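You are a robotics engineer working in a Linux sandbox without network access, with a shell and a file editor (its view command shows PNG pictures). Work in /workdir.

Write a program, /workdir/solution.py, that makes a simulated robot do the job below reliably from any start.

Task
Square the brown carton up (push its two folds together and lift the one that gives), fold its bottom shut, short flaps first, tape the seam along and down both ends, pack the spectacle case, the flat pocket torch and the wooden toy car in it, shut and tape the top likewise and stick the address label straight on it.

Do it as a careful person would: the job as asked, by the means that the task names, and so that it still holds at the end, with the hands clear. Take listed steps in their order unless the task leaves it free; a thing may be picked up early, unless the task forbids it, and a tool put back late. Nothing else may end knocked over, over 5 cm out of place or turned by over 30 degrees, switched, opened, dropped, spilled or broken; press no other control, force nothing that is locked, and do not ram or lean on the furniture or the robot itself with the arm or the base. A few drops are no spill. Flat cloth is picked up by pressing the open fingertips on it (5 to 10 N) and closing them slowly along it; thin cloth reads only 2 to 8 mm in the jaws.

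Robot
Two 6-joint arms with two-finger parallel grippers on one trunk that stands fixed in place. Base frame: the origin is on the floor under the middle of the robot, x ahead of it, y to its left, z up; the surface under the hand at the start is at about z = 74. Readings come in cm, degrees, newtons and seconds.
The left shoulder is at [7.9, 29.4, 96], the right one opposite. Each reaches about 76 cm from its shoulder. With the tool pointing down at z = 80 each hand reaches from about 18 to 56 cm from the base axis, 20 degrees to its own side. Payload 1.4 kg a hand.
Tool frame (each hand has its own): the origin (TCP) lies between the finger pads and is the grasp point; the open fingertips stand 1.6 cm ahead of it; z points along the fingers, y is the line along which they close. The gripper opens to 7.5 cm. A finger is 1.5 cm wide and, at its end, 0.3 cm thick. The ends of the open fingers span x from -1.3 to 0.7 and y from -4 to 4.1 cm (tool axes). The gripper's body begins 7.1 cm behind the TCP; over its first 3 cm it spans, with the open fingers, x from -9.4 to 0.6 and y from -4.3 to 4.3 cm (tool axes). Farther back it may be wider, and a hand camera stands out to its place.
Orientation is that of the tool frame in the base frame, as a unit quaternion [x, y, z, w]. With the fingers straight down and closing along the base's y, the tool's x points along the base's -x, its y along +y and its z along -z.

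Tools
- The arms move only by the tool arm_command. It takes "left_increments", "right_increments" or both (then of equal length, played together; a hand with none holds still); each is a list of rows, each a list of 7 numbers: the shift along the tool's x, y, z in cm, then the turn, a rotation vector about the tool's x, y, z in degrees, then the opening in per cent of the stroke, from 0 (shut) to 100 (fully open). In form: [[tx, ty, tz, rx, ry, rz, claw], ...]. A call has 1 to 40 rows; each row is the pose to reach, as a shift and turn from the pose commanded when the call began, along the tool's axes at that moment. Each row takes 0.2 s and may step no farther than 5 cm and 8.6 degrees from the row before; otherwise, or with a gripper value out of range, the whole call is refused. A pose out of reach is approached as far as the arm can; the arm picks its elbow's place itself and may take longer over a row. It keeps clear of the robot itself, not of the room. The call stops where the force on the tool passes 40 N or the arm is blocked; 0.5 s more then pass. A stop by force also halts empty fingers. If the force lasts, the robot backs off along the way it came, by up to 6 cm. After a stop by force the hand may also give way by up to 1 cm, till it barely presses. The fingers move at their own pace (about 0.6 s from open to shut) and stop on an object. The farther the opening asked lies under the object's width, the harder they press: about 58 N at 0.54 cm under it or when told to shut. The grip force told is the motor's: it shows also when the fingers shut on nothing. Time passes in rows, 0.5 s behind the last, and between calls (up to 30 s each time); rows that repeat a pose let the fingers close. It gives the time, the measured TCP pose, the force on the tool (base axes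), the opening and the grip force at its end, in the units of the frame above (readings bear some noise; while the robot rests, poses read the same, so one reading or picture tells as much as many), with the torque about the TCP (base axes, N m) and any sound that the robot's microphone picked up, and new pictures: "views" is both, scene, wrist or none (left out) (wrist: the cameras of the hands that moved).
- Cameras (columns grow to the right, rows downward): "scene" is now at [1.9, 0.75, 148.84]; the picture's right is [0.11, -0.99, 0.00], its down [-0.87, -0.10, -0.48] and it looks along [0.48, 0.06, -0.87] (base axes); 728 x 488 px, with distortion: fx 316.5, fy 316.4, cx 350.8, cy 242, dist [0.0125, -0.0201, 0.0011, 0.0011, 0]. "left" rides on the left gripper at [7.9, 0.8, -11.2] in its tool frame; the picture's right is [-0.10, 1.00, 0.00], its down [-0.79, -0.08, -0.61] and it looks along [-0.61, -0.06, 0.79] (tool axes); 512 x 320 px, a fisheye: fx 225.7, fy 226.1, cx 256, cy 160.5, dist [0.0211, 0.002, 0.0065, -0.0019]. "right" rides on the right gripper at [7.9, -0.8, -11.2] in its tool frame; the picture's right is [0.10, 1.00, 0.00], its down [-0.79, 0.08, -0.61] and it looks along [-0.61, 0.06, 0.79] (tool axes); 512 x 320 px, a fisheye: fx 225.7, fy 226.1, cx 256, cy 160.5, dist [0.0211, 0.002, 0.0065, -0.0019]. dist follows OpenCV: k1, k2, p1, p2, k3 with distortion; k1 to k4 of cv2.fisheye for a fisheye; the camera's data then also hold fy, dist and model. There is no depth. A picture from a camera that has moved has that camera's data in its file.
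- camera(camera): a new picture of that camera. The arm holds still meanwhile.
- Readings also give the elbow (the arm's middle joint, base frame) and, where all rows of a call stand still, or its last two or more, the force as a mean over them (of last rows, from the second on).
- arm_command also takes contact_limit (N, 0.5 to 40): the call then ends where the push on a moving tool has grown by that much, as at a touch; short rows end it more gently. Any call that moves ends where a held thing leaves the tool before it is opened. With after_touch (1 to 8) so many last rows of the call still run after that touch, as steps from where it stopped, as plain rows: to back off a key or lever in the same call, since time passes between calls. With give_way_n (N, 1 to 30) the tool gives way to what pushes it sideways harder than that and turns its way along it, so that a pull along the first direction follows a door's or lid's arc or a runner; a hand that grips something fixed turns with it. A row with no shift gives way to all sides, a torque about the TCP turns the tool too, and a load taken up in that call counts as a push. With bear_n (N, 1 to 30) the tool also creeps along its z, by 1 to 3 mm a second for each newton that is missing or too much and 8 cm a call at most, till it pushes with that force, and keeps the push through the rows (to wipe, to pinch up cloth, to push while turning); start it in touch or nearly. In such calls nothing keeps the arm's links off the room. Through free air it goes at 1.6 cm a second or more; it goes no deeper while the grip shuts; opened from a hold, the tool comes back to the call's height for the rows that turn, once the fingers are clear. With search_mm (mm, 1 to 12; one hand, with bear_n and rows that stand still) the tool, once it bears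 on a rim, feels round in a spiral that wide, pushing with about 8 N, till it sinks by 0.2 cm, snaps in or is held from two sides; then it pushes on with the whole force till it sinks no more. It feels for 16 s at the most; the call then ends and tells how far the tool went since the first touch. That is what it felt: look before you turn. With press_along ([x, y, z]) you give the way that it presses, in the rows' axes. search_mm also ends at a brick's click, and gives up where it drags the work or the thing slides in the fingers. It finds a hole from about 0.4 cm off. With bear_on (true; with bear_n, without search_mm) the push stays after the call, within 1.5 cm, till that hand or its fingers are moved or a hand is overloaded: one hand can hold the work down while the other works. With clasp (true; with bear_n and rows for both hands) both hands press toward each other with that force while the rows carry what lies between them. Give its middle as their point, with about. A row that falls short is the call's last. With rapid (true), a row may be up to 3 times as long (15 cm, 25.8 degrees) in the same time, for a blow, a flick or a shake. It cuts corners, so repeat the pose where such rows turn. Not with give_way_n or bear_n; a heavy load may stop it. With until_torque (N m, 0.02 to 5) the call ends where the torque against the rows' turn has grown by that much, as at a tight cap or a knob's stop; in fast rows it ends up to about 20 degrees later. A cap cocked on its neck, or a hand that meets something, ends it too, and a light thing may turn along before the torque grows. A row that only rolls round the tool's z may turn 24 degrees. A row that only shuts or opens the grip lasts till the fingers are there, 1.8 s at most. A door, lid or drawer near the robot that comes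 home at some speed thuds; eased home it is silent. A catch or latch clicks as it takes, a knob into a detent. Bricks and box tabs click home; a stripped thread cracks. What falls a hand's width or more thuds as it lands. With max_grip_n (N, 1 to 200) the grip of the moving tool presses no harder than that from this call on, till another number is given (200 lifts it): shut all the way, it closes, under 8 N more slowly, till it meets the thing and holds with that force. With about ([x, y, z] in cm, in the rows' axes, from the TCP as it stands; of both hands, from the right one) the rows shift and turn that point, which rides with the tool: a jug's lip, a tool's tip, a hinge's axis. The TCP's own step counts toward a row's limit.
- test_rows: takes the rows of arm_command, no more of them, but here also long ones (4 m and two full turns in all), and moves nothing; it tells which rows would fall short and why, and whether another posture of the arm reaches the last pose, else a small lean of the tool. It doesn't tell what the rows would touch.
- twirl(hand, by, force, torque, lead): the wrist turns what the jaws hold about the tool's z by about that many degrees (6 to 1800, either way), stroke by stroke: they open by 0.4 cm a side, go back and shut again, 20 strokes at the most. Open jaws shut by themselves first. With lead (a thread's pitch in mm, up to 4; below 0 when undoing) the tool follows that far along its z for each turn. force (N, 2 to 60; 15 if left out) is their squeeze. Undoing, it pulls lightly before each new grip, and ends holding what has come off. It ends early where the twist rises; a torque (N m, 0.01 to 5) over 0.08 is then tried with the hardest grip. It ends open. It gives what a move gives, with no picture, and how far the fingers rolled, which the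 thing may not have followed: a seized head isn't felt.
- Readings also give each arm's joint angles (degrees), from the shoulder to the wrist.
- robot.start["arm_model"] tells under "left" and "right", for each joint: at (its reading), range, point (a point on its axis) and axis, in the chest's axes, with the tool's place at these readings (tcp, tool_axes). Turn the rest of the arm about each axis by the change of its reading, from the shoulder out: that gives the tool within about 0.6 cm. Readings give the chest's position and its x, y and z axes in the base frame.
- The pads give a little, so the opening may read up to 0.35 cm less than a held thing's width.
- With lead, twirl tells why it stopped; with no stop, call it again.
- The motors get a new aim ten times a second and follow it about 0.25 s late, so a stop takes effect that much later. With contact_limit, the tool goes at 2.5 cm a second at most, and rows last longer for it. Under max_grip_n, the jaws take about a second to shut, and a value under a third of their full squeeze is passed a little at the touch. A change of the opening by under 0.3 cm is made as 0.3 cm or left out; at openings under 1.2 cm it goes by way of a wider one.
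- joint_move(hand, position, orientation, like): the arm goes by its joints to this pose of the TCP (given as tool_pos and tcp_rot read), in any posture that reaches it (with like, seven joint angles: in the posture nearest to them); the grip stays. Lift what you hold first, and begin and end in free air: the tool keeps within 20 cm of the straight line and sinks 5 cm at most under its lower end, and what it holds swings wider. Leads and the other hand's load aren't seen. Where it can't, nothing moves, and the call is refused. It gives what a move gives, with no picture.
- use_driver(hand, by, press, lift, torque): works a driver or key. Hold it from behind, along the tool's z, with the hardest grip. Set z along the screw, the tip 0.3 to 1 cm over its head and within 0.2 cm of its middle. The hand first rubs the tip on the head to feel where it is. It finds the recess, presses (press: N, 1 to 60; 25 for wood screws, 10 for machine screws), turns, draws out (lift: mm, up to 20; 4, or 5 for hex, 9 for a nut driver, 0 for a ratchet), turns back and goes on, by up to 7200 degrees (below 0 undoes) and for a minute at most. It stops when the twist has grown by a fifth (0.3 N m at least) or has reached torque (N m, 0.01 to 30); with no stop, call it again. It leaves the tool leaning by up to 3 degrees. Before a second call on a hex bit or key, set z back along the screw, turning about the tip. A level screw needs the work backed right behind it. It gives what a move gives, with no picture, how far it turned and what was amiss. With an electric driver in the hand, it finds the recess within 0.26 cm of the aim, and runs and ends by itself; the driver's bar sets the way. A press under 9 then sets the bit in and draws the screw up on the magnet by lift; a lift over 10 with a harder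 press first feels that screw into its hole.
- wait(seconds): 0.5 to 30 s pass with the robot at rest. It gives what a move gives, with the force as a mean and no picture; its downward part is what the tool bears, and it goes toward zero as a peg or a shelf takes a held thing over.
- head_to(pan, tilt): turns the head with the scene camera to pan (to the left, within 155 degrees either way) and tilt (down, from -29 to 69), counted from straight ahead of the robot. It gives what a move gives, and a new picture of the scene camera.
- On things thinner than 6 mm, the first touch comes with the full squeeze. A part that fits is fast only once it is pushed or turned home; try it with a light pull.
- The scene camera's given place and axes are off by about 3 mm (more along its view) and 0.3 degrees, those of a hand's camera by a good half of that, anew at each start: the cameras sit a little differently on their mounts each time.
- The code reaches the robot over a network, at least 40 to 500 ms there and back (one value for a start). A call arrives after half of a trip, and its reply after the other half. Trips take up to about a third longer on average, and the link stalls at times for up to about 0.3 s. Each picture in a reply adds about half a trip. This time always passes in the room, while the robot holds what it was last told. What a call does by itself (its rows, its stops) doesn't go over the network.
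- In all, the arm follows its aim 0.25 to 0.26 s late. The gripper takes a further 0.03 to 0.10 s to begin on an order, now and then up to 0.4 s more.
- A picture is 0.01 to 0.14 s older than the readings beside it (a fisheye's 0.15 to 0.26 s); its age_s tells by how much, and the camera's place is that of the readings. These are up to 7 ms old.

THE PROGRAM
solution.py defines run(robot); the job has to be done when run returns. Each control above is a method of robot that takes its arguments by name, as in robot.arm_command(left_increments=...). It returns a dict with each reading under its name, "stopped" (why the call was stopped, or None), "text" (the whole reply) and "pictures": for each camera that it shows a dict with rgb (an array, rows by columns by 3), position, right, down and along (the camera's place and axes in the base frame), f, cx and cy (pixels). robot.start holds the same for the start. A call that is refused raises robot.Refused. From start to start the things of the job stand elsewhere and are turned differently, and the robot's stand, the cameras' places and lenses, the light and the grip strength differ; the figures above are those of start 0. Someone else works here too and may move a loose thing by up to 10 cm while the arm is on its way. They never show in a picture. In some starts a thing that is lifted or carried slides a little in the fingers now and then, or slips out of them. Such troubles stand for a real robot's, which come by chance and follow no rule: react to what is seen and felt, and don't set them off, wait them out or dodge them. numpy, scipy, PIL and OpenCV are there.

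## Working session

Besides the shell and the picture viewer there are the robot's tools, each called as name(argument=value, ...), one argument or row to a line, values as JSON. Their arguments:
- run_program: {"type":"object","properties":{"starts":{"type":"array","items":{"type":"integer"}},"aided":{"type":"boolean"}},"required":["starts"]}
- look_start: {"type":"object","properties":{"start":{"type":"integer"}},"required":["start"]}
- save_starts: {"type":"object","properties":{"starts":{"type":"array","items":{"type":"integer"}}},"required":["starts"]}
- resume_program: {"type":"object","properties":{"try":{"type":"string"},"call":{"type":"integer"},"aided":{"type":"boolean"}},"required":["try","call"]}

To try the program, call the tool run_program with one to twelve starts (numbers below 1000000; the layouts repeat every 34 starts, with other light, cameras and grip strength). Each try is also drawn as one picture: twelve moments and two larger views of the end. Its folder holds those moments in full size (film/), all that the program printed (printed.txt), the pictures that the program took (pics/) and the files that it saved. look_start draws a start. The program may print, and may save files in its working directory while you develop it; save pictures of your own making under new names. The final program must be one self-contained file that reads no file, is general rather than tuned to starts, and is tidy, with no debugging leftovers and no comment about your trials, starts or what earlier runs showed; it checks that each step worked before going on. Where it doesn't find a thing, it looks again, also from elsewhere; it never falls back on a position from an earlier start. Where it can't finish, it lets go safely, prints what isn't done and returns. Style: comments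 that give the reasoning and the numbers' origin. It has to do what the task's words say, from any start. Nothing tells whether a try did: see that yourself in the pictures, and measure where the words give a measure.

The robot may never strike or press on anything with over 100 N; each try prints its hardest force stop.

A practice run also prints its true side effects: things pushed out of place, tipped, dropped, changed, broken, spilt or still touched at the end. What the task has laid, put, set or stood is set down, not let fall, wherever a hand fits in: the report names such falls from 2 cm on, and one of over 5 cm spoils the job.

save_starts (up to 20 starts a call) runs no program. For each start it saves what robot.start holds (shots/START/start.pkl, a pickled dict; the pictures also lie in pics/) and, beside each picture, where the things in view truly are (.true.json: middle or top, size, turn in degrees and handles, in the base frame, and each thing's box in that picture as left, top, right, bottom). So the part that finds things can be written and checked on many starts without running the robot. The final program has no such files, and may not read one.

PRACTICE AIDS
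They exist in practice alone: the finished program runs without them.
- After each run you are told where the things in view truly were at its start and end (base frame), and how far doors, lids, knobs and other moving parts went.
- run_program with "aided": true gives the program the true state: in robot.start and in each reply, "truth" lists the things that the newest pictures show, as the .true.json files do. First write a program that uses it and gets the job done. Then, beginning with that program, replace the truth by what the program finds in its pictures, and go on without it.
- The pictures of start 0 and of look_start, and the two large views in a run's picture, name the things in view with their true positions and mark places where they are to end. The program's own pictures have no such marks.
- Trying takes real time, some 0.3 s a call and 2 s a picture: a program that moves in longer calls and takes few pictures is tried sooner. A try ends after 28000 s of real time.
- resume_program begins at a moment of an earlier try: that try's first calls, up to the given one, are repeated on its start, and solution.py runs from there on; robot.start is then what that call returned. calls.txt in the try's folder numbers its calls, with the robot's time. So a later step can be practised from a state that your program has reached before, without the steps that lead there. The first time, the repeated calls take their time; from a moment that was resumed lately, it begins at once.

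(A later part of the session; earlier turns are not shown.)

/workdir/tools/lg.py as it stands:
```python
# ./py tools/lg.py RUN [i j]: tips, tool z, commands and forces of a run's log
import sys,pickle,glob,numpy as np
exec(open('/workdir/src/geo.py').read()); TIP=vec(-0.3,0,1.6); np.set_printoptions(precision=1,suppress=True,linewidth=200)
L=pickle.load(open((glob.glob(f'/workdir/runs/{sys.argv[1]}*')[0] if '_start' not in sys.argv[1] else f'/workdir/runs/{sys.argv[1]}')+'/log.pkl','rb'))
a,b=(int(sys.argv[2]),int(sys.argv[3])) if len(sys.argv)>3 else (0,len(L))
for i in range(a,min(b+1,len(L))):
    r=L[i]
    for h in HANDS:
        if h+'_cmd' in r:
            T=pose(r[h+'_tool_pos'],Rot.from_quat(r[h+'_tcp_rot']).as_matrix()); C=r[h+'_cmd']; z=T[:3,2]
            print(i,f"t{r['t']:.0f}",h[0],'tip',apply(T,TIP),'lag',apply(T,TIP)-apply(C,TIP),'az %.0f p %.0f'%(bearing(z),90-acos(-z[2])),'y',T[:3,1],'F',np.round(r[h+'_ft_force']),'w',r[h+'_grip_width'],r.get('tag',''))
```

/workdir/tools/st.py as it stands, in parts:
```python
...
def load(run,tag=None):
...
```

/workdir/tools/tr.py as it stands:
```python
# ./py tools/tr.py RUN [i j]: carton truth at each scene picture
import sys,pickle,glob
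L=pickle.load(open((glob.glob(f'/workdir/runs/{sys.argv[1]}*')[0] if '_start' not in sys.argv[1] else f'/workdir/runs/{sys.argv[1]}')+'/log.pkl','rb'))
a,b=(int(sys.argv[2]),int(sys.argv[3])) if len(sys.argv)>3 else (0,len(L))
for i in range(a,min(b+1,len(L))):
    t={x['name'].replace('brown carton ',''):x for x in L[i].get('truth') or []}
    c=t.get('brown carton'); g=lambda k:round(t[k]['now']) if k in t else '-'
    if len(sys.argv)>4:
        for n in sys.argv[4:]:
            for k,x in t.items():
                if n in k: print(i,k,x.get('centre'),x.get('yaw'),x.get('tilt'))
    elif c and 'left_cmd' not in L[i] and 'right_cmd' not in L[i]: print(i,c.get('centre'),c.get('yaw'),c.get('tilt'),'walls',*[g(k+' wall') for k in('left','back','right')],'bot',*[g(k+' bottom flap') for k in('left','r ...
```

```bash
cd /workdir && ./show 070 150 16
```

```text
## 070_start0
== survey #3 t8 cpu1
== slide_carton #52 t83 cpu10
== moved wooden toy car #67 t116 cpu13
== slide_carton #87 t143 cpu15
   seen [ 51.2 -16.2  74.7] -95 2 moved [ 1.1 -0.8] err [ 2.4  1.6 -0. ] -5 true shear [2.0] tilt 0
== slide_carton #144 t240 cpu20
#171 t284 l [48.8  4.4 75.8] e [1.9 2.8 0.3] 13 F [-4.  5.  5.] w 0.0 stopped in row 32 (right hand): the arm was blocked (hand on something outside);
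#171 t284 r [ 45.  -30.2  91. ] e [ -2.4 -13.    0.3] 28 F [1. 1. 2.] w 0.0 stopped in row 32 (right hand): the arm was blocked (hand on something out
  !! margin 172 right -2.5 [ -2.  37. -34.  91.  -5.  -6.] leave_folds
== slide_carton #200 t327 cpu24
== moved wooden toy car #215 t358 cpu27
== slide_carton #240 t390 cpu29
#275 t447 l [32.2 25.7 81. ] e [ 0.1 -0.1 -0.5] 1 F [ 0.  0. -1.] w 3.66 stopped in row 3 (left hand): the held thing left the tool; the commanded pos
== moved spectacle case #291 t473 cpu33
FAILED Failed('the carton did not open') ['square_up:1519']
## 070_start1
== survey #3 t8 cpu1
== moved tape gun #15 t28 cpu1
#36 t63 l [47.8  3.1 75.8] e [-0.5  1.4  1.1] 5 F [-2.  0.  1.] w 0.0 stopped in row 33 (right hand): the arm was blocked (hand on something outside);
#36 t63 r [ 58.9 -28.5  92.8] e [  9.1 -11.2   1.6] 36 F [-1. -0.  0.] w 0.0 stopped in row 33 (right hand): the arm was blocked (hand on something ou
#62 t110 l [52.7  6.7 75.6] e [3.5 3.9 0.1] 15 F [-4.  6. 10.] w 0.0 stopped in row 31 (right hand): the arm was blocked; the commanded pose is now th
#62 t110 r [ 52.3 -27.8  91.3] e [  2.2 -11.8  -0.8] 25 F [-3.  0. -0.] w 0.0 stopped in row 31 (right hand): the arm was blocked; the commanded pose 
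== moved flat pocket torch #78 t147 cpu3
#100 t181 l [51.9  8.7 75.5] e [1.4 1.5 0.3] 9 F [-2.  4.  8.] w 0.0 stopped in row 28 (right hand): the arm was blocked; the commanded pose is now th
#100 t181 r [ 54.6 -25.6  91.2] e [  3.2 -14.1  -0.6] 26 F [-2.  0.  0.] w 0.0 stopped in row 28 (right hand): the arm was blocked; the commanded pose
   seen [55.  -5.3 79.3] -66 39 moved [2.5 2.4] err [ 0.8  0.2 -1.4] -3 true shear [30.2] tilt 6
== square_up #132 t242 cpu4
   seen [55.2 -5.5 79.3] -66 38 moved [ 0.2 -0.2] err [ 0.9 -0.  -1.4] -3 true shear [30.2] tilt 6
== stand_up #138 t263 cpu5
   seen [ 49.8 -17.3  87. ] -44 26 moved [ 4.6 -1.2] err [ 2.1  0.5 -0.7] -4 true shear [32.4] tilt 85
  plan -1.7 take the near flap (8, 15, 1) r q3=95@0=-1.4
FAILED Failed('found no way to take the near flap') ['set_square:1671', 'take_near_flap:1642']
## 070_start2
== moved flat pocket torch #15 t42 cpu13
== moved tape gun #27 t62 cpu13
== slide_carton #52 t104 cpu25
   seen [ 50.9 -26.6  74.7] -93 3 moved [0.5 0.3] err [ 0.2 -0.  -0. ] -1 true shear [2.0] tilt 0
== slide_carton #110 t214 cpu38
   seen [ 51.3 -26.5  74.7] -92 3 moved [0.7 0.5] err [ 0.2 -0.  -0. ] 0 true shear [2.0] tilt 0
== slide_carton #167 t323 cpu52
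   seen [ 51.4 -26.4  74.7] -94 2 moved [0.8 0.4] err [ 0.3 -0.  -0. ] -1 true shear [2.0] tilt 0
== slide_carton #226 t436 cpu66
#253 t476 l [ 46.8 -10.   77.2] e [0.2 0.5 1.3] 11 F [0. 2. 0.] w 0.0 stopped in row 4 (left hand): the force on the tool passed its limit at 40 N (th
#253 t476 r [ 46.3 -48.1  75.5] e [ -0.  -19.9 -15.5] 2 F [-0. -2.  0.] w 0.0 stopped in row 4 (left hand): the force on the tool passed its limit at 
== slide_carton #282 t528 cpu78
#309 t568 l [ 46.6 -10.6  77.3] e [0.2 0.6 1. ] 11 F [-1.  1.  2.] w 0.0 stopped in row 4 (left hand): the force on the tool passed its limit at 40 N 
#309 t568 r [ 46.5 -48.7  75.5] e [  0.2 -20.1 -15.6] 3 F [ 0. -2.  2.] w 0.0 stopped in row 4 (left hand): the force on the tool passed its limit at 
== slide_carton #337 t617 cpu89
FAILED Failed('the carton did not open') ['square_up:1519']
## 070_start7
#135 t280 l [49.3 -2.8 76.4] e [-0.3 -0.1  0.7] 10 F [3. 1. 3.] w 0.0 stopped in row 4 (right hand): the force on the tool passed its limit at 44 N (t
#135 t280 r [ 56.5 -37.   76.9] e [  4.7 -16.8 -12.5] 8 F [ 0. -2.  1.] w 0.0 stopped in row 4 (right hand): the force on the tool passed its limit at
   seen [ 53.2 -20.7  76.6] -82 16 moved [-0.1 -1.3] err [-0.1  0.2 -0. ] 0 true shear [16.9] tilt 0
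   heard 195 thud
== moved flat pocket torch #209 t437 cpu13
#233 t475 l [55.3  0.1 76.8] e [ 2.   5.7 -3.8] 18 F [2. 3. 0.] w 0.0 stopped in row 3 (right hand): the force on the tool passed its limit at 50 N (t
#233 t475 r [ 54.1 -34.2  76.8] e [ 1.2 -3.8 -1.1] 10 F [-4. -2.  2.] w 0.0 stopped in row 3 (right hand): the force on the tool passed its limit at 5
   seen [ 52.4 -18.6  76.8] -90 18 moved [-2.3 -2. ] err [-0.1  0.2 -0. ] 0 true shear [18.0] tilt 0
   seen [ 50.6 -18.9  79. ] -95 35 moved [-2.1 -2.2] err [-0.1  0.2 -0. ] 0 true shear [35.1] tilt 0
== square_up #323 t662 cpu16
   seen [ 50.6 -18.9  79. ] -95 35 moved [0. 0.] err [-0.1  0.2 -0. ] 0 true shear [35.1] tilt 0
== stand_up #329 t685 cpu17
   seen [ 44.6 -15.5  87. ] -59 46 moved [-0.7  0.2] err [-0.4  0.5 -1.2] -1 true shear [42.5] tilt 96
   seen [ 44.  -15.5  87. ] -59 46 moved [-0.5  0. ] err [-0.9  0.6 -1.2] -1 true shear [42.5] tilt 96
   seen [ 45.8 -24.1  87. ] -56 85 moved [-0.2 -1.1] err [-0.   0.3 -0. ] 0 true shear [85.3] tilt 90
== set_square #343 t729 cpu19
## 070_start8
== survey #3 t8 cpu1
== moved flat pocket torch #15 t37 cpu1
#35 t74 l [51.3 -4.2 76.5] e [0.  1.  0.7] 5 F [-2.  0.  2.] w 0.0 stopped in row 31 (right hand): the arm was blocked (hand on something outside); th
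#35 t74 r [ 56.5 -37.1  93.9] e [  5.6 -13.4   2.2] 33 F [ 1.  1. -0.] w 0.0 stopped in row 31 (right hand): the arm was blocked (hand on something ou
   seen [ 55.1 -19.9  76.6] -83 16 moved [ 0.4 -0.6] err [ 0.2  0.5 -0. ] 0 true shear [16.9] tilt 0
#89 t187 l [52.  -1.1 76.5] e [-0.3  1.1  0.3] 13 F [0. 4. 2.] w 0.0 stopped in row 3 (right hand): the force on the tool passed its limit at 41 N (th
#89 t187 r [ 59.  -37.2  77.7] e [  5.3 -18.6 -13.1] 7 F [ 0. -4.  3.] w 0.0 stopped in row 3 (right hand): the force on the tool passed its limit at 
FAILED Failed('the carton did not open') ['square_up:1519']
## 070_start9
== survey #3 t9 cpu1
== moved wooden toy car #16 t54 cpu16
== slide_carton #45 t107 cpu31
== slide_carton #70 t160 cpu46
== slide_carton #95 t212 cpu62
   seen [ 38.8 -16.   79.6] -128 41 moved [-2.9 -0.5] err [ 0.1  0.1 -0. ] 0 true shear [41.3] tilt 0
== square_up #125 t284 cpu77
#127 t292 l [28.6 -3.2 88.1] e [3.7 3.4 3. ] 8 F [-1. -0. -1.] w 7.49 stopped in row 18 (left hand): the arm was blocked (arm near the robot's body); 
FAILED Stopped("a move was stopped: stopped in row 18 (left hand): the arm was blocked (arm near the robot's body); the commanded pose is now the meas
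```

```bash
cd /workdir && ./py tools/lg.py 070_start0 12 30 | cut -c1-100; ./py tools/tr.py 070_start0 0 100 | cut -c1-60
```

```text
12 t27 l tip [36.8  1.9 74.6] lag [-0.1  0.1  0.3] az -37 p 65 y [ 0.1  1.  -0.2] F [-2.  2.  8.] w 
12 t27 r tip [ 37.3 -41.7  74.4] lag [-0.1 -0.   0. ] az 91 p 75 y [-0.   1.   0.3] F [-0.  0.  1.] 
13 t28 r tip [ 37.3 -41.7  74.1] lag [-0.1 -0.1  0. ] az 91 p 75 y [-0.   1.   0.3] F [-1.  1.  1.] 
14 t29 r tip [ 37.4 -41.7  73.8] lag [-0.  -0.1  0. ] az 91 p 75 y [-0.   1.   0.3] F [-1.  1.  0.] 
15 t30 r tip [ 37.3 -41.8  73.7] lag [-0.1 -0.1  0.2] az 91 p 75 y [-0.   1.   0.3] F [ 1. -1.  6.] 
16 t30 r tip [ 37.4 -41.7  73.6] lag [-0.  -0.   0.4] az 91 p 75 y [-0.   1.   0.3] F [ 3. -1. 10.] 
17 t31 l tip [36.8  1.3 75. ] lag [-0.   0.1  0.1] az -37 p 65 y [ 0.1  1.  -0.2] F [-1.  0.  0.] w 
17 t31 r tip [ 37.3 -41.2  74. ] lag [-0.1 -0.1 -0.1] az 92 p 75 y [-0.   1.   0.3] F [ 2. -0. -2.] 
18 t32 l tip [36.9  1.2 75. ] lag [ 0.  -0.1  0.1] az -37 p 65 y [ 0.1  1.  -0.2] F [-1.  1. -0.] w 
18 t32 r tip [ 37.3 -41.2  74. ] lag [-0.  -0.1 -0.2] az 91 p 75 y [-0.   1.   0.3] F [ 1. -1. -1.] 
19 t33 l tip [36.9 -0.6 75. ] lag [-0.  -0.   0.1] az -38 p 65 y [ 0.1  1.  -0.2] F [-1.  1.  1.] w 
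19 t33 r tip [ 37.1 -39.4  74.2] lag [-0.2 -0.1 -0.1] az 92 p 75 y [-0.   1.   0.3] F [ 2. -2. -1.] 
20 t34 l tip [36.9 -0.7 74.9] lag [0.  0.2 0.1] az -37 p 65 y [ 0.1  1.  -0.2] F [-1.  3.  0.] w 0.0
20 t34 r tip [ 37.2 -39.2  74.2] lag [-0.2 -0.4 -0.1] az 92 p 75 y [-0.   1.   0.3] F [ 1. -2. -1.] 
21 t35 l tip [36.8 -0.7 74.7] lag [-0.   0.7 -0.2] az -34 p 66 y [ 0.1  1.  -0.2] F [-1.  5.  3.] w 
21 t35 r tip [ 37.3 -39.1  74.1] lag [-0.  -0.7 -0.2] az 92 p 76 y [-0.   1.   0.2] F [ 1. -4.  0.] 
22 t36 l tip [36.9 -0.8 74.8] lag [-0.5  1.9 -0.9] az -37 p 65 y [ 0.1  1.  -0.2] F [2. 3. 1.] w 0.0
22 t36 r tip [ 37.3 -39.1  74.2] lag [ 0.4 -1.6 -0.4] az 91 p 75 y [-0.   1.   0.3] F [-1. -3.  0.] 
23 t38 l tip [39.2 -0.8 75.4] lag [-0.3  1.6 -0.4] az -38 p 64 y [ 0.1  1.  -0.3] F [-2.  4.  2.] w 
23 t38 r tip [ 39.4 -38.8  74.1] lag [ 0.4 -1.6 -0.4] az 91 p 75 y [-0.   1.   0.3] F [-3. -4. -0.] 
24 t39 l tip [41.5 -1.9 75.5] lag [-0.1  0.1  0.1] az -44 p 62 y [ 0.1  0.9 -0.3] F [-4.  2.  4.] w 
24 t39 r tip [ 41.3 -37.4  74.3] lag [ 0.1 -0.5 -0.2] az 91 p 72 y [0.  1.  0.3] F [-2. -1.  1.] w 0
25 t40 l tip [39.6  1.1 82.3] lag [ 0.   0.1 -0.1] az -44 p 62 y [ 0.1  0.9 -0.3] F [ 2. -1. -1.] w 
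25 t40 r tip [ 39.2 -39.9  81.4] lag [ 0.1  0.  -0.1] az 93 p 71 y [0.  0.9 0.3] F [ 2. -0. -1.] w 0
26 t46 l tip [  9.5  54.3 102.4] lag [ 0.1 -0.1  0. ] az 83 p 80 y [-1.   0.1  0. ] F [ 1. -1. -1.] 
27 t48 r tip [  9.4 -54.4 102.1] lag [-0.  -0.  -0.2] az -80 p 80 y [1.  0.2 0. ] F [-0. -1.  1.] w 
29 t58 l tip [39.6  4.3 80.2] lag [-0.1  0.2 -0. ] az -38 p 65 y [ 0.1  1.  -0.2] F [ 1. -1.  0.] w 
30 t61 r tip [ 40.3 -39.4  80.3] lag [-0.  -0.   0.1] az 91 p 75 y [-0.   1.   0.3] F [-3.  1. -0.] 
0 [37.0, -12.0, 74.2] -90.0 0 walls 2 178 - bot 0 - 0 0 top 
3 [37.0, -12.0, 74.2] -90.0 0 walls - - - bot - - - 0 top - 
6 [37.0, -12.0, 74.2] -90.0 0 walls 2 178 - bot 0 - 0 0 top 
28 [39.9, -9.7, 74.2] -90.0 0 walls - - - bot - - - 0 top - 
31 [39.9, -9.7, 74.2] -90.0 0 walls 2 178 - bot 0 - 0 0 top 
55 [49.4, -9.8, 74.2] -90.0 0 walls - - - bot - - - - top - 
```

```bash
cd /workdir && ./py tools/lg.py 070_start2 66 84 | cut -c1-100;  ./py tools/tr.py 070_start2 50 90 | cut -c1-60; echo; ./py tools/lg.py 070_start8 24 37 | cut -c1-100; ./py tools/tr.py 070_start8 15 42 | cut -c1-60; grep -n "^#35 .* r " runs/070_start8/printed.txt | cut -c1-400
```

```text
66 t130 r tip [ 46.9 -51.   74.1] lag [0.  0.1 0.6] az 59 p 54 y [-0.2  0.9  0.5] F [-2.  0.  5.] w 
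67 t131 r tip [ 46.9 -51.   74.1] lag [0.1 0.2 0.8] az 58 p 54 y [-0.2  0.9  0.5] F [-3.  1.  8.] w 
68 t133 l tip [47.7 -7.9 76.1] lag [-0.1  0.2  0.1] az -31 p 46 y [ 0.2  0.9 -0.3] F [-0. -0.  1.] w
68 t133 r tip [ 46.9 -50.3  74.5] lag [-0.   0.2 -0.1] az 59 p 54 y [-0.2  0.9  0.5] F [ 4. -3. -2.]
69 t133 l tip [47.7 -7.9 76.1] lag [-0.1  0.2  0.1] az -31 p 46 y [ 0.2  0.9 -0.3] F [-1.  2.  3.] w
69 t133 r tip [ 46.9 -50.3  74.5] lag [-0.   0.1 -0.1] az 59 p 54 y [-0.2  0.9  0.5] F [ 2. -3. -2.]
70 t134 l tip [47.7 -9.8 76.1] lag [0.1 0.1 0.2] az -31 p 46 y [ 0.2  0.9 -0.3] F [-2.  2.  1.] w 0.
70 t134 r tip [ 46.9 -48.6  74.6] lag [-0.1  0.1 -0.1] az 59 p 54 y [-0.2  0.9  0.5] F [ 3. -2. -1.]
71 t135 l tip [ 47.8 -10.3  76.1] lag [0.1 0.1 0.1] az -30 p 46 y [ 0.2  0.9 -0.3] F [-2.  3.  1.] w
71 t135 r tip [ 46.9 -48.2  74.6] lag [ 0.  -0.  -0.1] az 58 p 54 y [-0.2  0.9  0.5] F [ 2. -3. -0.]
72 t136 l tip [ 47.7 -10.6  76.1] lag [0.  0.2 0.2] az -30 p 46 y [ 0.2  0.9 -0.3] F [-2.  3.  2.] w
72 t136 r tip [ 47.  -47.8  74.6] lag [ 0.   0.  -0.1] az 58 p 54 y [-0.2  0.9  0.5] F [ 2. -3. -1.]
73 t137 l tip [ 47.7 -10.8  76.1] lag [0.  0.4 0.1] az -30 p 46 y [ 0.2  0.9 -0.2] F [-3.  4.  5.] w
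73 t137 r tip [ 47.  -47.7  74.5] lag [ 0.1 -0.3 -0.2] az 58 p 55 y [-0.2  0.9  0.5] F [ 2. -4. -0.]
74 t138 l tip [ 47.7 -10.9  76. ] lag [0.  0.8 0. ] az -28 p 47 y [ 0.2  0.9 -0.2] F [-6.  7. 10.] w
74 t138 r tip [ 47.1 -47.6  74.5] lag [ 0.2 -0.7 -0.2] az 57 p 55 y [-0.2  0.9  0.4] F [ 1. -3.  1.]
75 t139 l tip [ 47.7 -11.   76.3] lag [ 0.1  2.6 -1.3] az -30 p 46 y [ 0.2  0.9 -0.3] F [-3.  7.  3.
75 t139 r tip [ 46.9 -47.4  74.6] lag [ 0.6 -2.1 -0.7] az 58 p 55 y [-0.2  0.9  0.5] F [-2. -4. -0.]
76 t140 l tip [ 47.7 -11.3  76.4] lag [ 0.3  4.5 -2.6] az -31 p 45 y [ 0.2  0.9 -0.3] F [-2. 12.  2.
76 t140 r tip [ 46.8 -47.2  74.5] lag [ 0.9 -3.8 -1.6] az 60 p 54 y [-0.1  0.9  0.5] F [ -2. -10.   
77 t142 l tip [ 47.7 -11.5  76.4] lag [ 0.7  6.3 -3.9] az -32 p 45 y [ 0.2  0.9 -0.3] F [-5. 20.  6.
77 t142 r tip [ 46.8 -47.   74.4] lag [ 1.4 -5.3 -2.6] az 60 p 54 y [-0.1  0.9  0.5] F [ -2. -14.  -
78 t143 l tip [ 47.7 -11.7  76.5] lag [ 1.   7.7 -5. ] az -32 p 45 y [ 0.3  0.9 -0.3] F [-6. 27.  6.
78 t143 r tip [ 46.7 -46.8  74.5] lag [ 1.7 -6.5 -3.5] az 60 p 54 y [-0.1  0.9  0.5] F [  0. -23.   
79 t150 l tip [51.6 -6.7 75.9] lag [4.  5.  0.7] az -22 p 40 y [ 0.2  1.  -0.2] F [-3. 15. 25.] w 0.
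79 t150 r tip [ 51.9 -37.8  89.7] lag [  4.9 -10.   -0.2] az 14 p 60 y [-0.1  1.   0. ] F [ -0. -34.
81 t162 l tip [50.6 -8.5 76. ] lag [2.9 2.4 1.4] az -19 p 42 y [ 0.2  1.  -0.2] F [-0.  9. 13.] w 0.
81 t162 r tip [ 46.9 -43.2  85.7] lag [-0.1 -0.2  0. ] az 58 p 55 y [-0.1  0.9  0.5] F [-3.  2. -0.]
82 t163 l tip [45.8 -7.7 81.5] lag [ 0.1  0.2 -0.1] az -31 p 46 y [ 0.2  0.9 -0.3] F [ 2. -1. -1.] w
82 t163 r tip [ 44.7 -46.   92.4] lag [-0.1 -0.1 -0.2] az 59 p 55 y [-0.1  0.9  0.5] F [ 3. -2.  0.]
84 t170 l tip [  9.3  54.6 102.4] lag [-0.1  0.3  0.1] az 83 p 80 y [-1.   0.1  0. ] F [0. 2. 1.] w 
55 [50.4, -21.3, 74.2] -92.0 0 walls - - - bot - 0 - - top -
58 [50.4, -21.3, 74.2] -92.0 0 walls 2 178 - bot 0 0 0 0 top
80 [53.8, -14.8, 78.9] -89.0 26 walls 2 178 - bot 0 0 0 0 to
83 [51.1, -18.6, 74.2] -92.0 0 walls 2 178 - bot 0 0 0 0 top
86 [51.1, -18.6, 74.2] -92.0 0 walls - - - bot - - - - top -
89 [51.1, -18.6, 74.2] -92.0 0 walls 2 178 - bot 0 0 0 0 top

24 t55 l tip [51.6 -2.9 75. ] lag [-0.2 -0.   0.7] az -74 p 58 y [ 0.1  0.9 -0.5] F [-3.  4.  7.] w 
24 t55 r tip [ 52.4 -46.1  74.6] lag [0.1 0.1 0.4] az 48 p 62 y [-0.1  0.9  0.3] F [ 0. -2.  7.] w 0
25 t56 l tip [51.8 -3.4 75.5] lag [ 0.1 -0.1  0.3] az -73 p 58 y [ 0.1  0.9 -0.5] F [-4.  3.  0.] w 
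25 t56 r tip [ 52.4 -45.7  74.9] lag [-0.   0.  -0.2] az 49 p 62 y [-0.1  0.9  0.3] F [ 4. -3. -1.] 
26 t57 l tip [51.7 -3.3 75.3] lag [-0.   0.   0.4] az -73 p 58 y [ 0.1  0.9 -0.5] F [1. 0. 0.] w 0.0
26 t57 r tip [ 52.4 -45.7  75.1] lag [ 0.   0.  -0.2] az 48 p 62 y [-0.1  0.9  0.3] F [ 3. -1. -1.] 
27 t58 l tip [51.8 -4.9 75.2] lag [0.1 0.2 0.3] az -72 p 58 y [ 0.1  0.9 -0.5] F [-3.  3.  2.] w 0.0
27 t58 r tip [ 52.3 -44.   75.1] lag [-0.1 -0.1 -0.1] az 48 p 62 y [-0.1  0.9  0.3] F [ 3. -2. -1.] 
28 t59 l tip [51.8 -5.3 75.1] lag [0.  0.3 0.3] az -72 p 59 y [ 0.1  0.9 -0.5] F [-4.  3.  2.] w 0.0
28 t59 r tip [ 52.4 -43.5  75.1] lag [-0.  -0.1 -0.1] az 48 p 62 y [-0.1  0.9  0.3] F [ 2. -2. -1.] 
29 t60 l tip [51.8 -5.5 75.1] lag [0.1 0.5 0.2] az -72 p 59 y [ 0.1  0.9 -0.5] F [-4.  6.  5.] w 0.0
29 t60 r tip [ 52.4 -43.2  75.1] lag [ 0.  -0.1 -0.1] az 47 p 62 y [-0.1  0.9  0.3] F [ 3. -2. -0.] 
30 t62 l tip [51.8 -5.6 75.1] lag [0.  0.9 0.2] az -72 p 60 y [ 0.1  0.9 -0.5] F [-3.  8.  6.] w 0.0
30 t62 r tip [ 52.5 -43.1  75.1] lag [ 0.1 -0.6 -0.2] az 47 p 63 y [-0.1  0.9  0.3] F [ 1. -4. -0.] 
31 t63 l tip [51.8 -5.6 75.3] lag [-0.1  2.  -0.8] az -72 p 59 y [ 0.1  0.9 -0.5] F [-4.  8.  2.] w 
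31 t63 r tip [ 52.3 -42.8  75.2] lag [ 0.6 -2.1 -0.4] az 48 p 62 y [-0.1  0.9  0.3] F [ 1. -6. -1.] 
32 t64 l tip [51.8 -5.8 75.3] lag [-0.2  3.4 -1.9] az -72 p 58 y [ 0.1  0.9 -0.5] F [-4. 14.  2.] w 
32 t64 r tip [ 52.2 -42.6  75. ] lag [ 1.2 -3.9 -1. ] az 50 p 62 y [-0.1  0.9  0.3] F [ -2. -11.   0
33 t66 l tip [51.7 -6.1 75.4] lag [-0.1  4.7 -3. ] az -72 p 58 y [ 0.1  0.9 -0.5] F [-5. 20.  2.] w 
33 t66 r tip [ 52.  -42.4  74.9] lag [ 1.6 -5.6 -1.8] az 50 p 62 y [-0.1  0.9  0.3] F [  1. -19.   0
34 t67 l tip [51.9 -6.3 75.5] lag [ 0.1  5.8 -3.8] az -72 p 57 y [ 0.1  0.9 -0.5] F [-5. 23.  1.] w 
34 t67 r tip [ 52.1 -42.2  74.9] lag [ 2.2 -6.9 -2.6] az 51 p 62 y [-0.1  0.9  0.3] F [  0. -22.  -1
35 t74 l tip [51.8 -5.1 75.3] lag [0.  1.1 0.6] az -76 p 54 y [ 0.   0.8 -0.6] F [-2.  0.  2.] w 0.0
35 t74 r tip [ 57.6 -37.2  92.7] lag [  6.  -14.2   2.3] az -12 p 57 y [-0.1  1.  -0.2] F [ 1.  1. -
36 t76 l tip [49.8 -2.2 81.9] lag [ 0.1 -0.1 -0.4] az -76 p 53 y [ 0.   0.8 -0.6] F [ 3. -1. -0.] w 
36 t76 r tip [ 55.2 -39.7  98.6] lag [-0.4  0.5 -1. ] az -7 p 59 y [-0.1  1.  -0.1] F [ 0. -1. -2.] 
37 t82 l tip [  9.8  54.6 101.7] lag [ 0.3  0.2 -0.6] az 78 p 80 y [-1.   0.1 -0. ] F [1. 3. 2.] w 0
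18 [52.0, -17.0, 74.2] -90.0 0 walls 2 178 - bot 0 - 0 0 top
39 [53.9, -15.0, 74.2] -81.0 0 walls - - - bot - - - - top -
42 [53.9, -15.0, 74.2] -81.0 0 walls 2 178 - bot 0 - 0 0 top
4:#35 t74 r [ 56.5 -37.1  93.9] e [  5.6 -13.4   2.2] 33 F [ 1.  1. -0.] w 0.0 stopped in row 31 (right hand): the arm was blocked (hand on something outside); the comma stopped in row 31 (right hand): the arm was blocked (hand on something outside); the commanded pose is now the measured one
```

```bash
cd /workdir && ./py tools/lg.py 070_start7 188 198 | cut -c1-120;  ./py tools/tr.py 070_start7 189 200 torch | cut -c1-60; echo; ./py tools/lg.py 070_start0 268 277 | cut -c1-120; ./py tools/tr.py 070_start0 272 277 case | cut -c1-60; ./py - <<'EOF'
import pickle
L=pickle.load(open('/workdir/runs/070_start0/log.pkl','rb'))
for i in (273,274,275): print(i,L[i]['left_finger_force'])
L=pickle.load(open('/workdir/runs/070_start7/log.pkl','rb'))
for i in range(192,197): print(i,L[i]['left_finger_force'],L[i]['stopped'])
EOF
```

```text
188 t391 l tip [50.4 -4.2 74.9] lag [-0.1  0.2  0.4] az -80 p 60 y [-0.2  0.8 -0.5] F [-4.  8.  5.] w 0.0 
188 t391 r tip [ 57.5 -39.4  74.9] lag [-0.1 -0.5 -0.5] az 53 p 43 y [-0.5  0.8  0.4] F [ 4. -6.  0.] w 0.0 
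189 t392 l tip [50.4 -4.2 74.9] lag [-0.2  0.6  0.3] az -80 p 61 y [-0.2  0.9 -0.5] F [-4. 11.  7.] w 0.0 
189 t392 r tip [ 57.6 -39.4  74.9] lag [ 0.1 -0.9 -0.6] az 52 p 43 y [-0.5  0.8  0.4] F [ 4. -8. -0.] w 0.0 
190 t394 l tip [50.5 -4.3 75. ] lag [-0.8  1.8 -0.8] az -79 p 60 y [-0.2  0.8 -0.5] F [-6. 13.  5.] w 0.0 
190 t394 r tip [ 57.4 -38.9  75.4] lag [ 0.9 -1.7 -0.5] az 54 p 41 y [-0.5  0.8  0.4] F [ 1. -6.  4.] w 0.0 
191 t395 l tip [50.5 -4.5 75.1] lag [-1.3  3.2 -2. ] az -80 p 60 y [-0.2  0.8 -0.5] F [-7. 16.  4.] w 0.0 
191 t395 r tip [ 57.3 -38.5  75.4] lag [ 1.8 -3.1 -0.7] az 55 p 40 y [-0.5  0.8  0.4] F [  2. -14.   5.] w 0.0 
192 t397 l tip [50.5 -4.7 75.2] lag [-1.8  4.5 -3. ] az -79 p 59 y [-0.2  0.8 -0.5] F [-3. 20.  5.] w 0.0 
192 t397 r tip [ 57.4 -38.   75.5] lag [ 2.8 -4.3 -0.9] az 56 p 38 y [-0.5  0.8  0.5] F [  4. -20.   8.] w 0.0 
193 t398 l tip [51.5 -5.5 75.4] lag [-1.   4.9 -3.8] az -76 p 57 y [-0.2  0.8 -0.5] F [ 3. 20.  4.] w 0.0 
193 t398 r tip [ 55.1 -33.7  78. ] lag [ 1.2 -1.3  1.3] az 65 p 28 y [-0.4  0.6  0.7] F [  4. -20.  16.] w 0.0 
194 t400 l tip [50.  -6.9 86. ] lag [ 0.2  0.5 -0.2] az -76 p 43 y [-0.1  0.7 -0.7] F [-0.  3. -2.] w 0.0 
194 t400 r tip [ 52.2 -35.1  83.3] lag [-0.2  0.3 -0.4] az 70 p 30 y [-0.4  0.6  0.7] F [ 0. -2. -1.] w 0.0 
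195 t406 l tip [  9.9  54.7 100.7] lag [ 0.4  0.4 -1.7] az 77 p 82 y [-1.   0.1 -0. ] F [0. 2. 2.] w 0.0 
196 t411 r tip [  9.8 -54.9 102.9] lag [ 0.4 -0.5  0.6] az -89 p 81 y [ 1.   0.2 -0. ] F [-0. -0.  1.] w 0.0 
198 t417 l tip [43.3  8.4 79.6] lag [ 0.2 -0.9  0. ] az -93 p 88 y [-0.9  0.5 -0. ] F [-1.  0.  0.] w 7.5 
189 flat pocket torch [43.4, 9.7, 75.5] 58.0 0
190 flat pocket torch [43.4, 9.7, 75.5] 58.0 0
191 flat pocket torch [43.4, 9.7, 75.5] 58.0 0
192 flat pocket torch [43.4, 9.7, 75.5] 58.0 0
193 flat pocket torch [43.4, 9.7, 75.5] 58.0 0
194 flat pocket torch [43.4, 9.7, 75.5] 58.0 0
195 flat pocket torch [43.4, 9.7, 75.5] 58.0 0
196 flat pocket torch [43.4, 9.7, 75.5] 58.0 0
197 flat pocket torch [43.4, 9.7, 75.5] 58.0 0
198 flat pocket torch [43.4, 9.7, 75.5] 58.0 0
199 flat pocket torch [43.4, 9.7, 75.5] 58.0 0
200 flat pocket torch [43.4, 9.7, 75.5] 58.0 0

268 t437 r tip [  9.  -53.2 100.2] lag [-0.4  1.2 -2.1] az -72 p 82 y [1.  0.1 0. ] F [ 0. -1.  1.] w 0.0 
270 t441 l tip [33.3 25.8 79.4] lag [ 0.2 -0.1 -0.2] az -122 p 89 y [ 0.7  0.7 -0. ] F [-0.  1.  1.] w 7.47 
272 t442 l tip [32.3 25.6 79.5] lag [ 0.1 -0.1 -0.3] az -144 p 90 y [ 0.6  0.8 -0. ] F [ 2.  0. -0.] w 7.47 
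273 t444 l tip [32.3 25.5 75. ] lag [-0.1 -0.2 -0.4] az 43 p 90 y [0.6 0.8 0. ] F [1. 0. 0.] w 7.47 
274 t446 l tip [32.3 25.5 75. ] lag [-0.  -0.2 -0.3] az 43 p 89 y [0.6 0.8 0. ] F [-1.  0.  1.] w 5.21 
275 t447 l tip [32.4 25.6 79.3] lag [ 0.  -0.1 -0.5] az 59 p 89 y [0.6 0.8 0. ] F [ 0.  0. -1.] w 3.66 
276 t449 l tip [32.4 25.6 79.3] lag [-0.  0. -0.] az 70 p 90 y [0.6 0.8 0. ] F [ 0.  0. -0.] w 7.47 
277 t449 l tip [32.3 25.6 81.1] lag [-0.1  0.  -0.2] az 84 p 90 y [0.6 0.8 0. ] F [ 0.  0. -2.] w 7.47 
272 spectacle case [32.8, 26.2, 75.7] -44.0 0
273 spectacle case [32.8, 26.2, 75.7] -44.0 0
274 spectacle case [32.5, 25.9, 75.7] -45.0 0
275 spectacle case [32.6, 25.9, 75.7] -44.0 0
276 spectacle case [32.6, 25.9, 75.7] -44.0 0
277 spectacle case [32.6, 25.9, 75.7] -44.0 0
273 0.1
274 30.9
275 0.0
192 42.1 None
193 42.3 None
194 42.8 None
195 42.2 None
196 42.3 None
```

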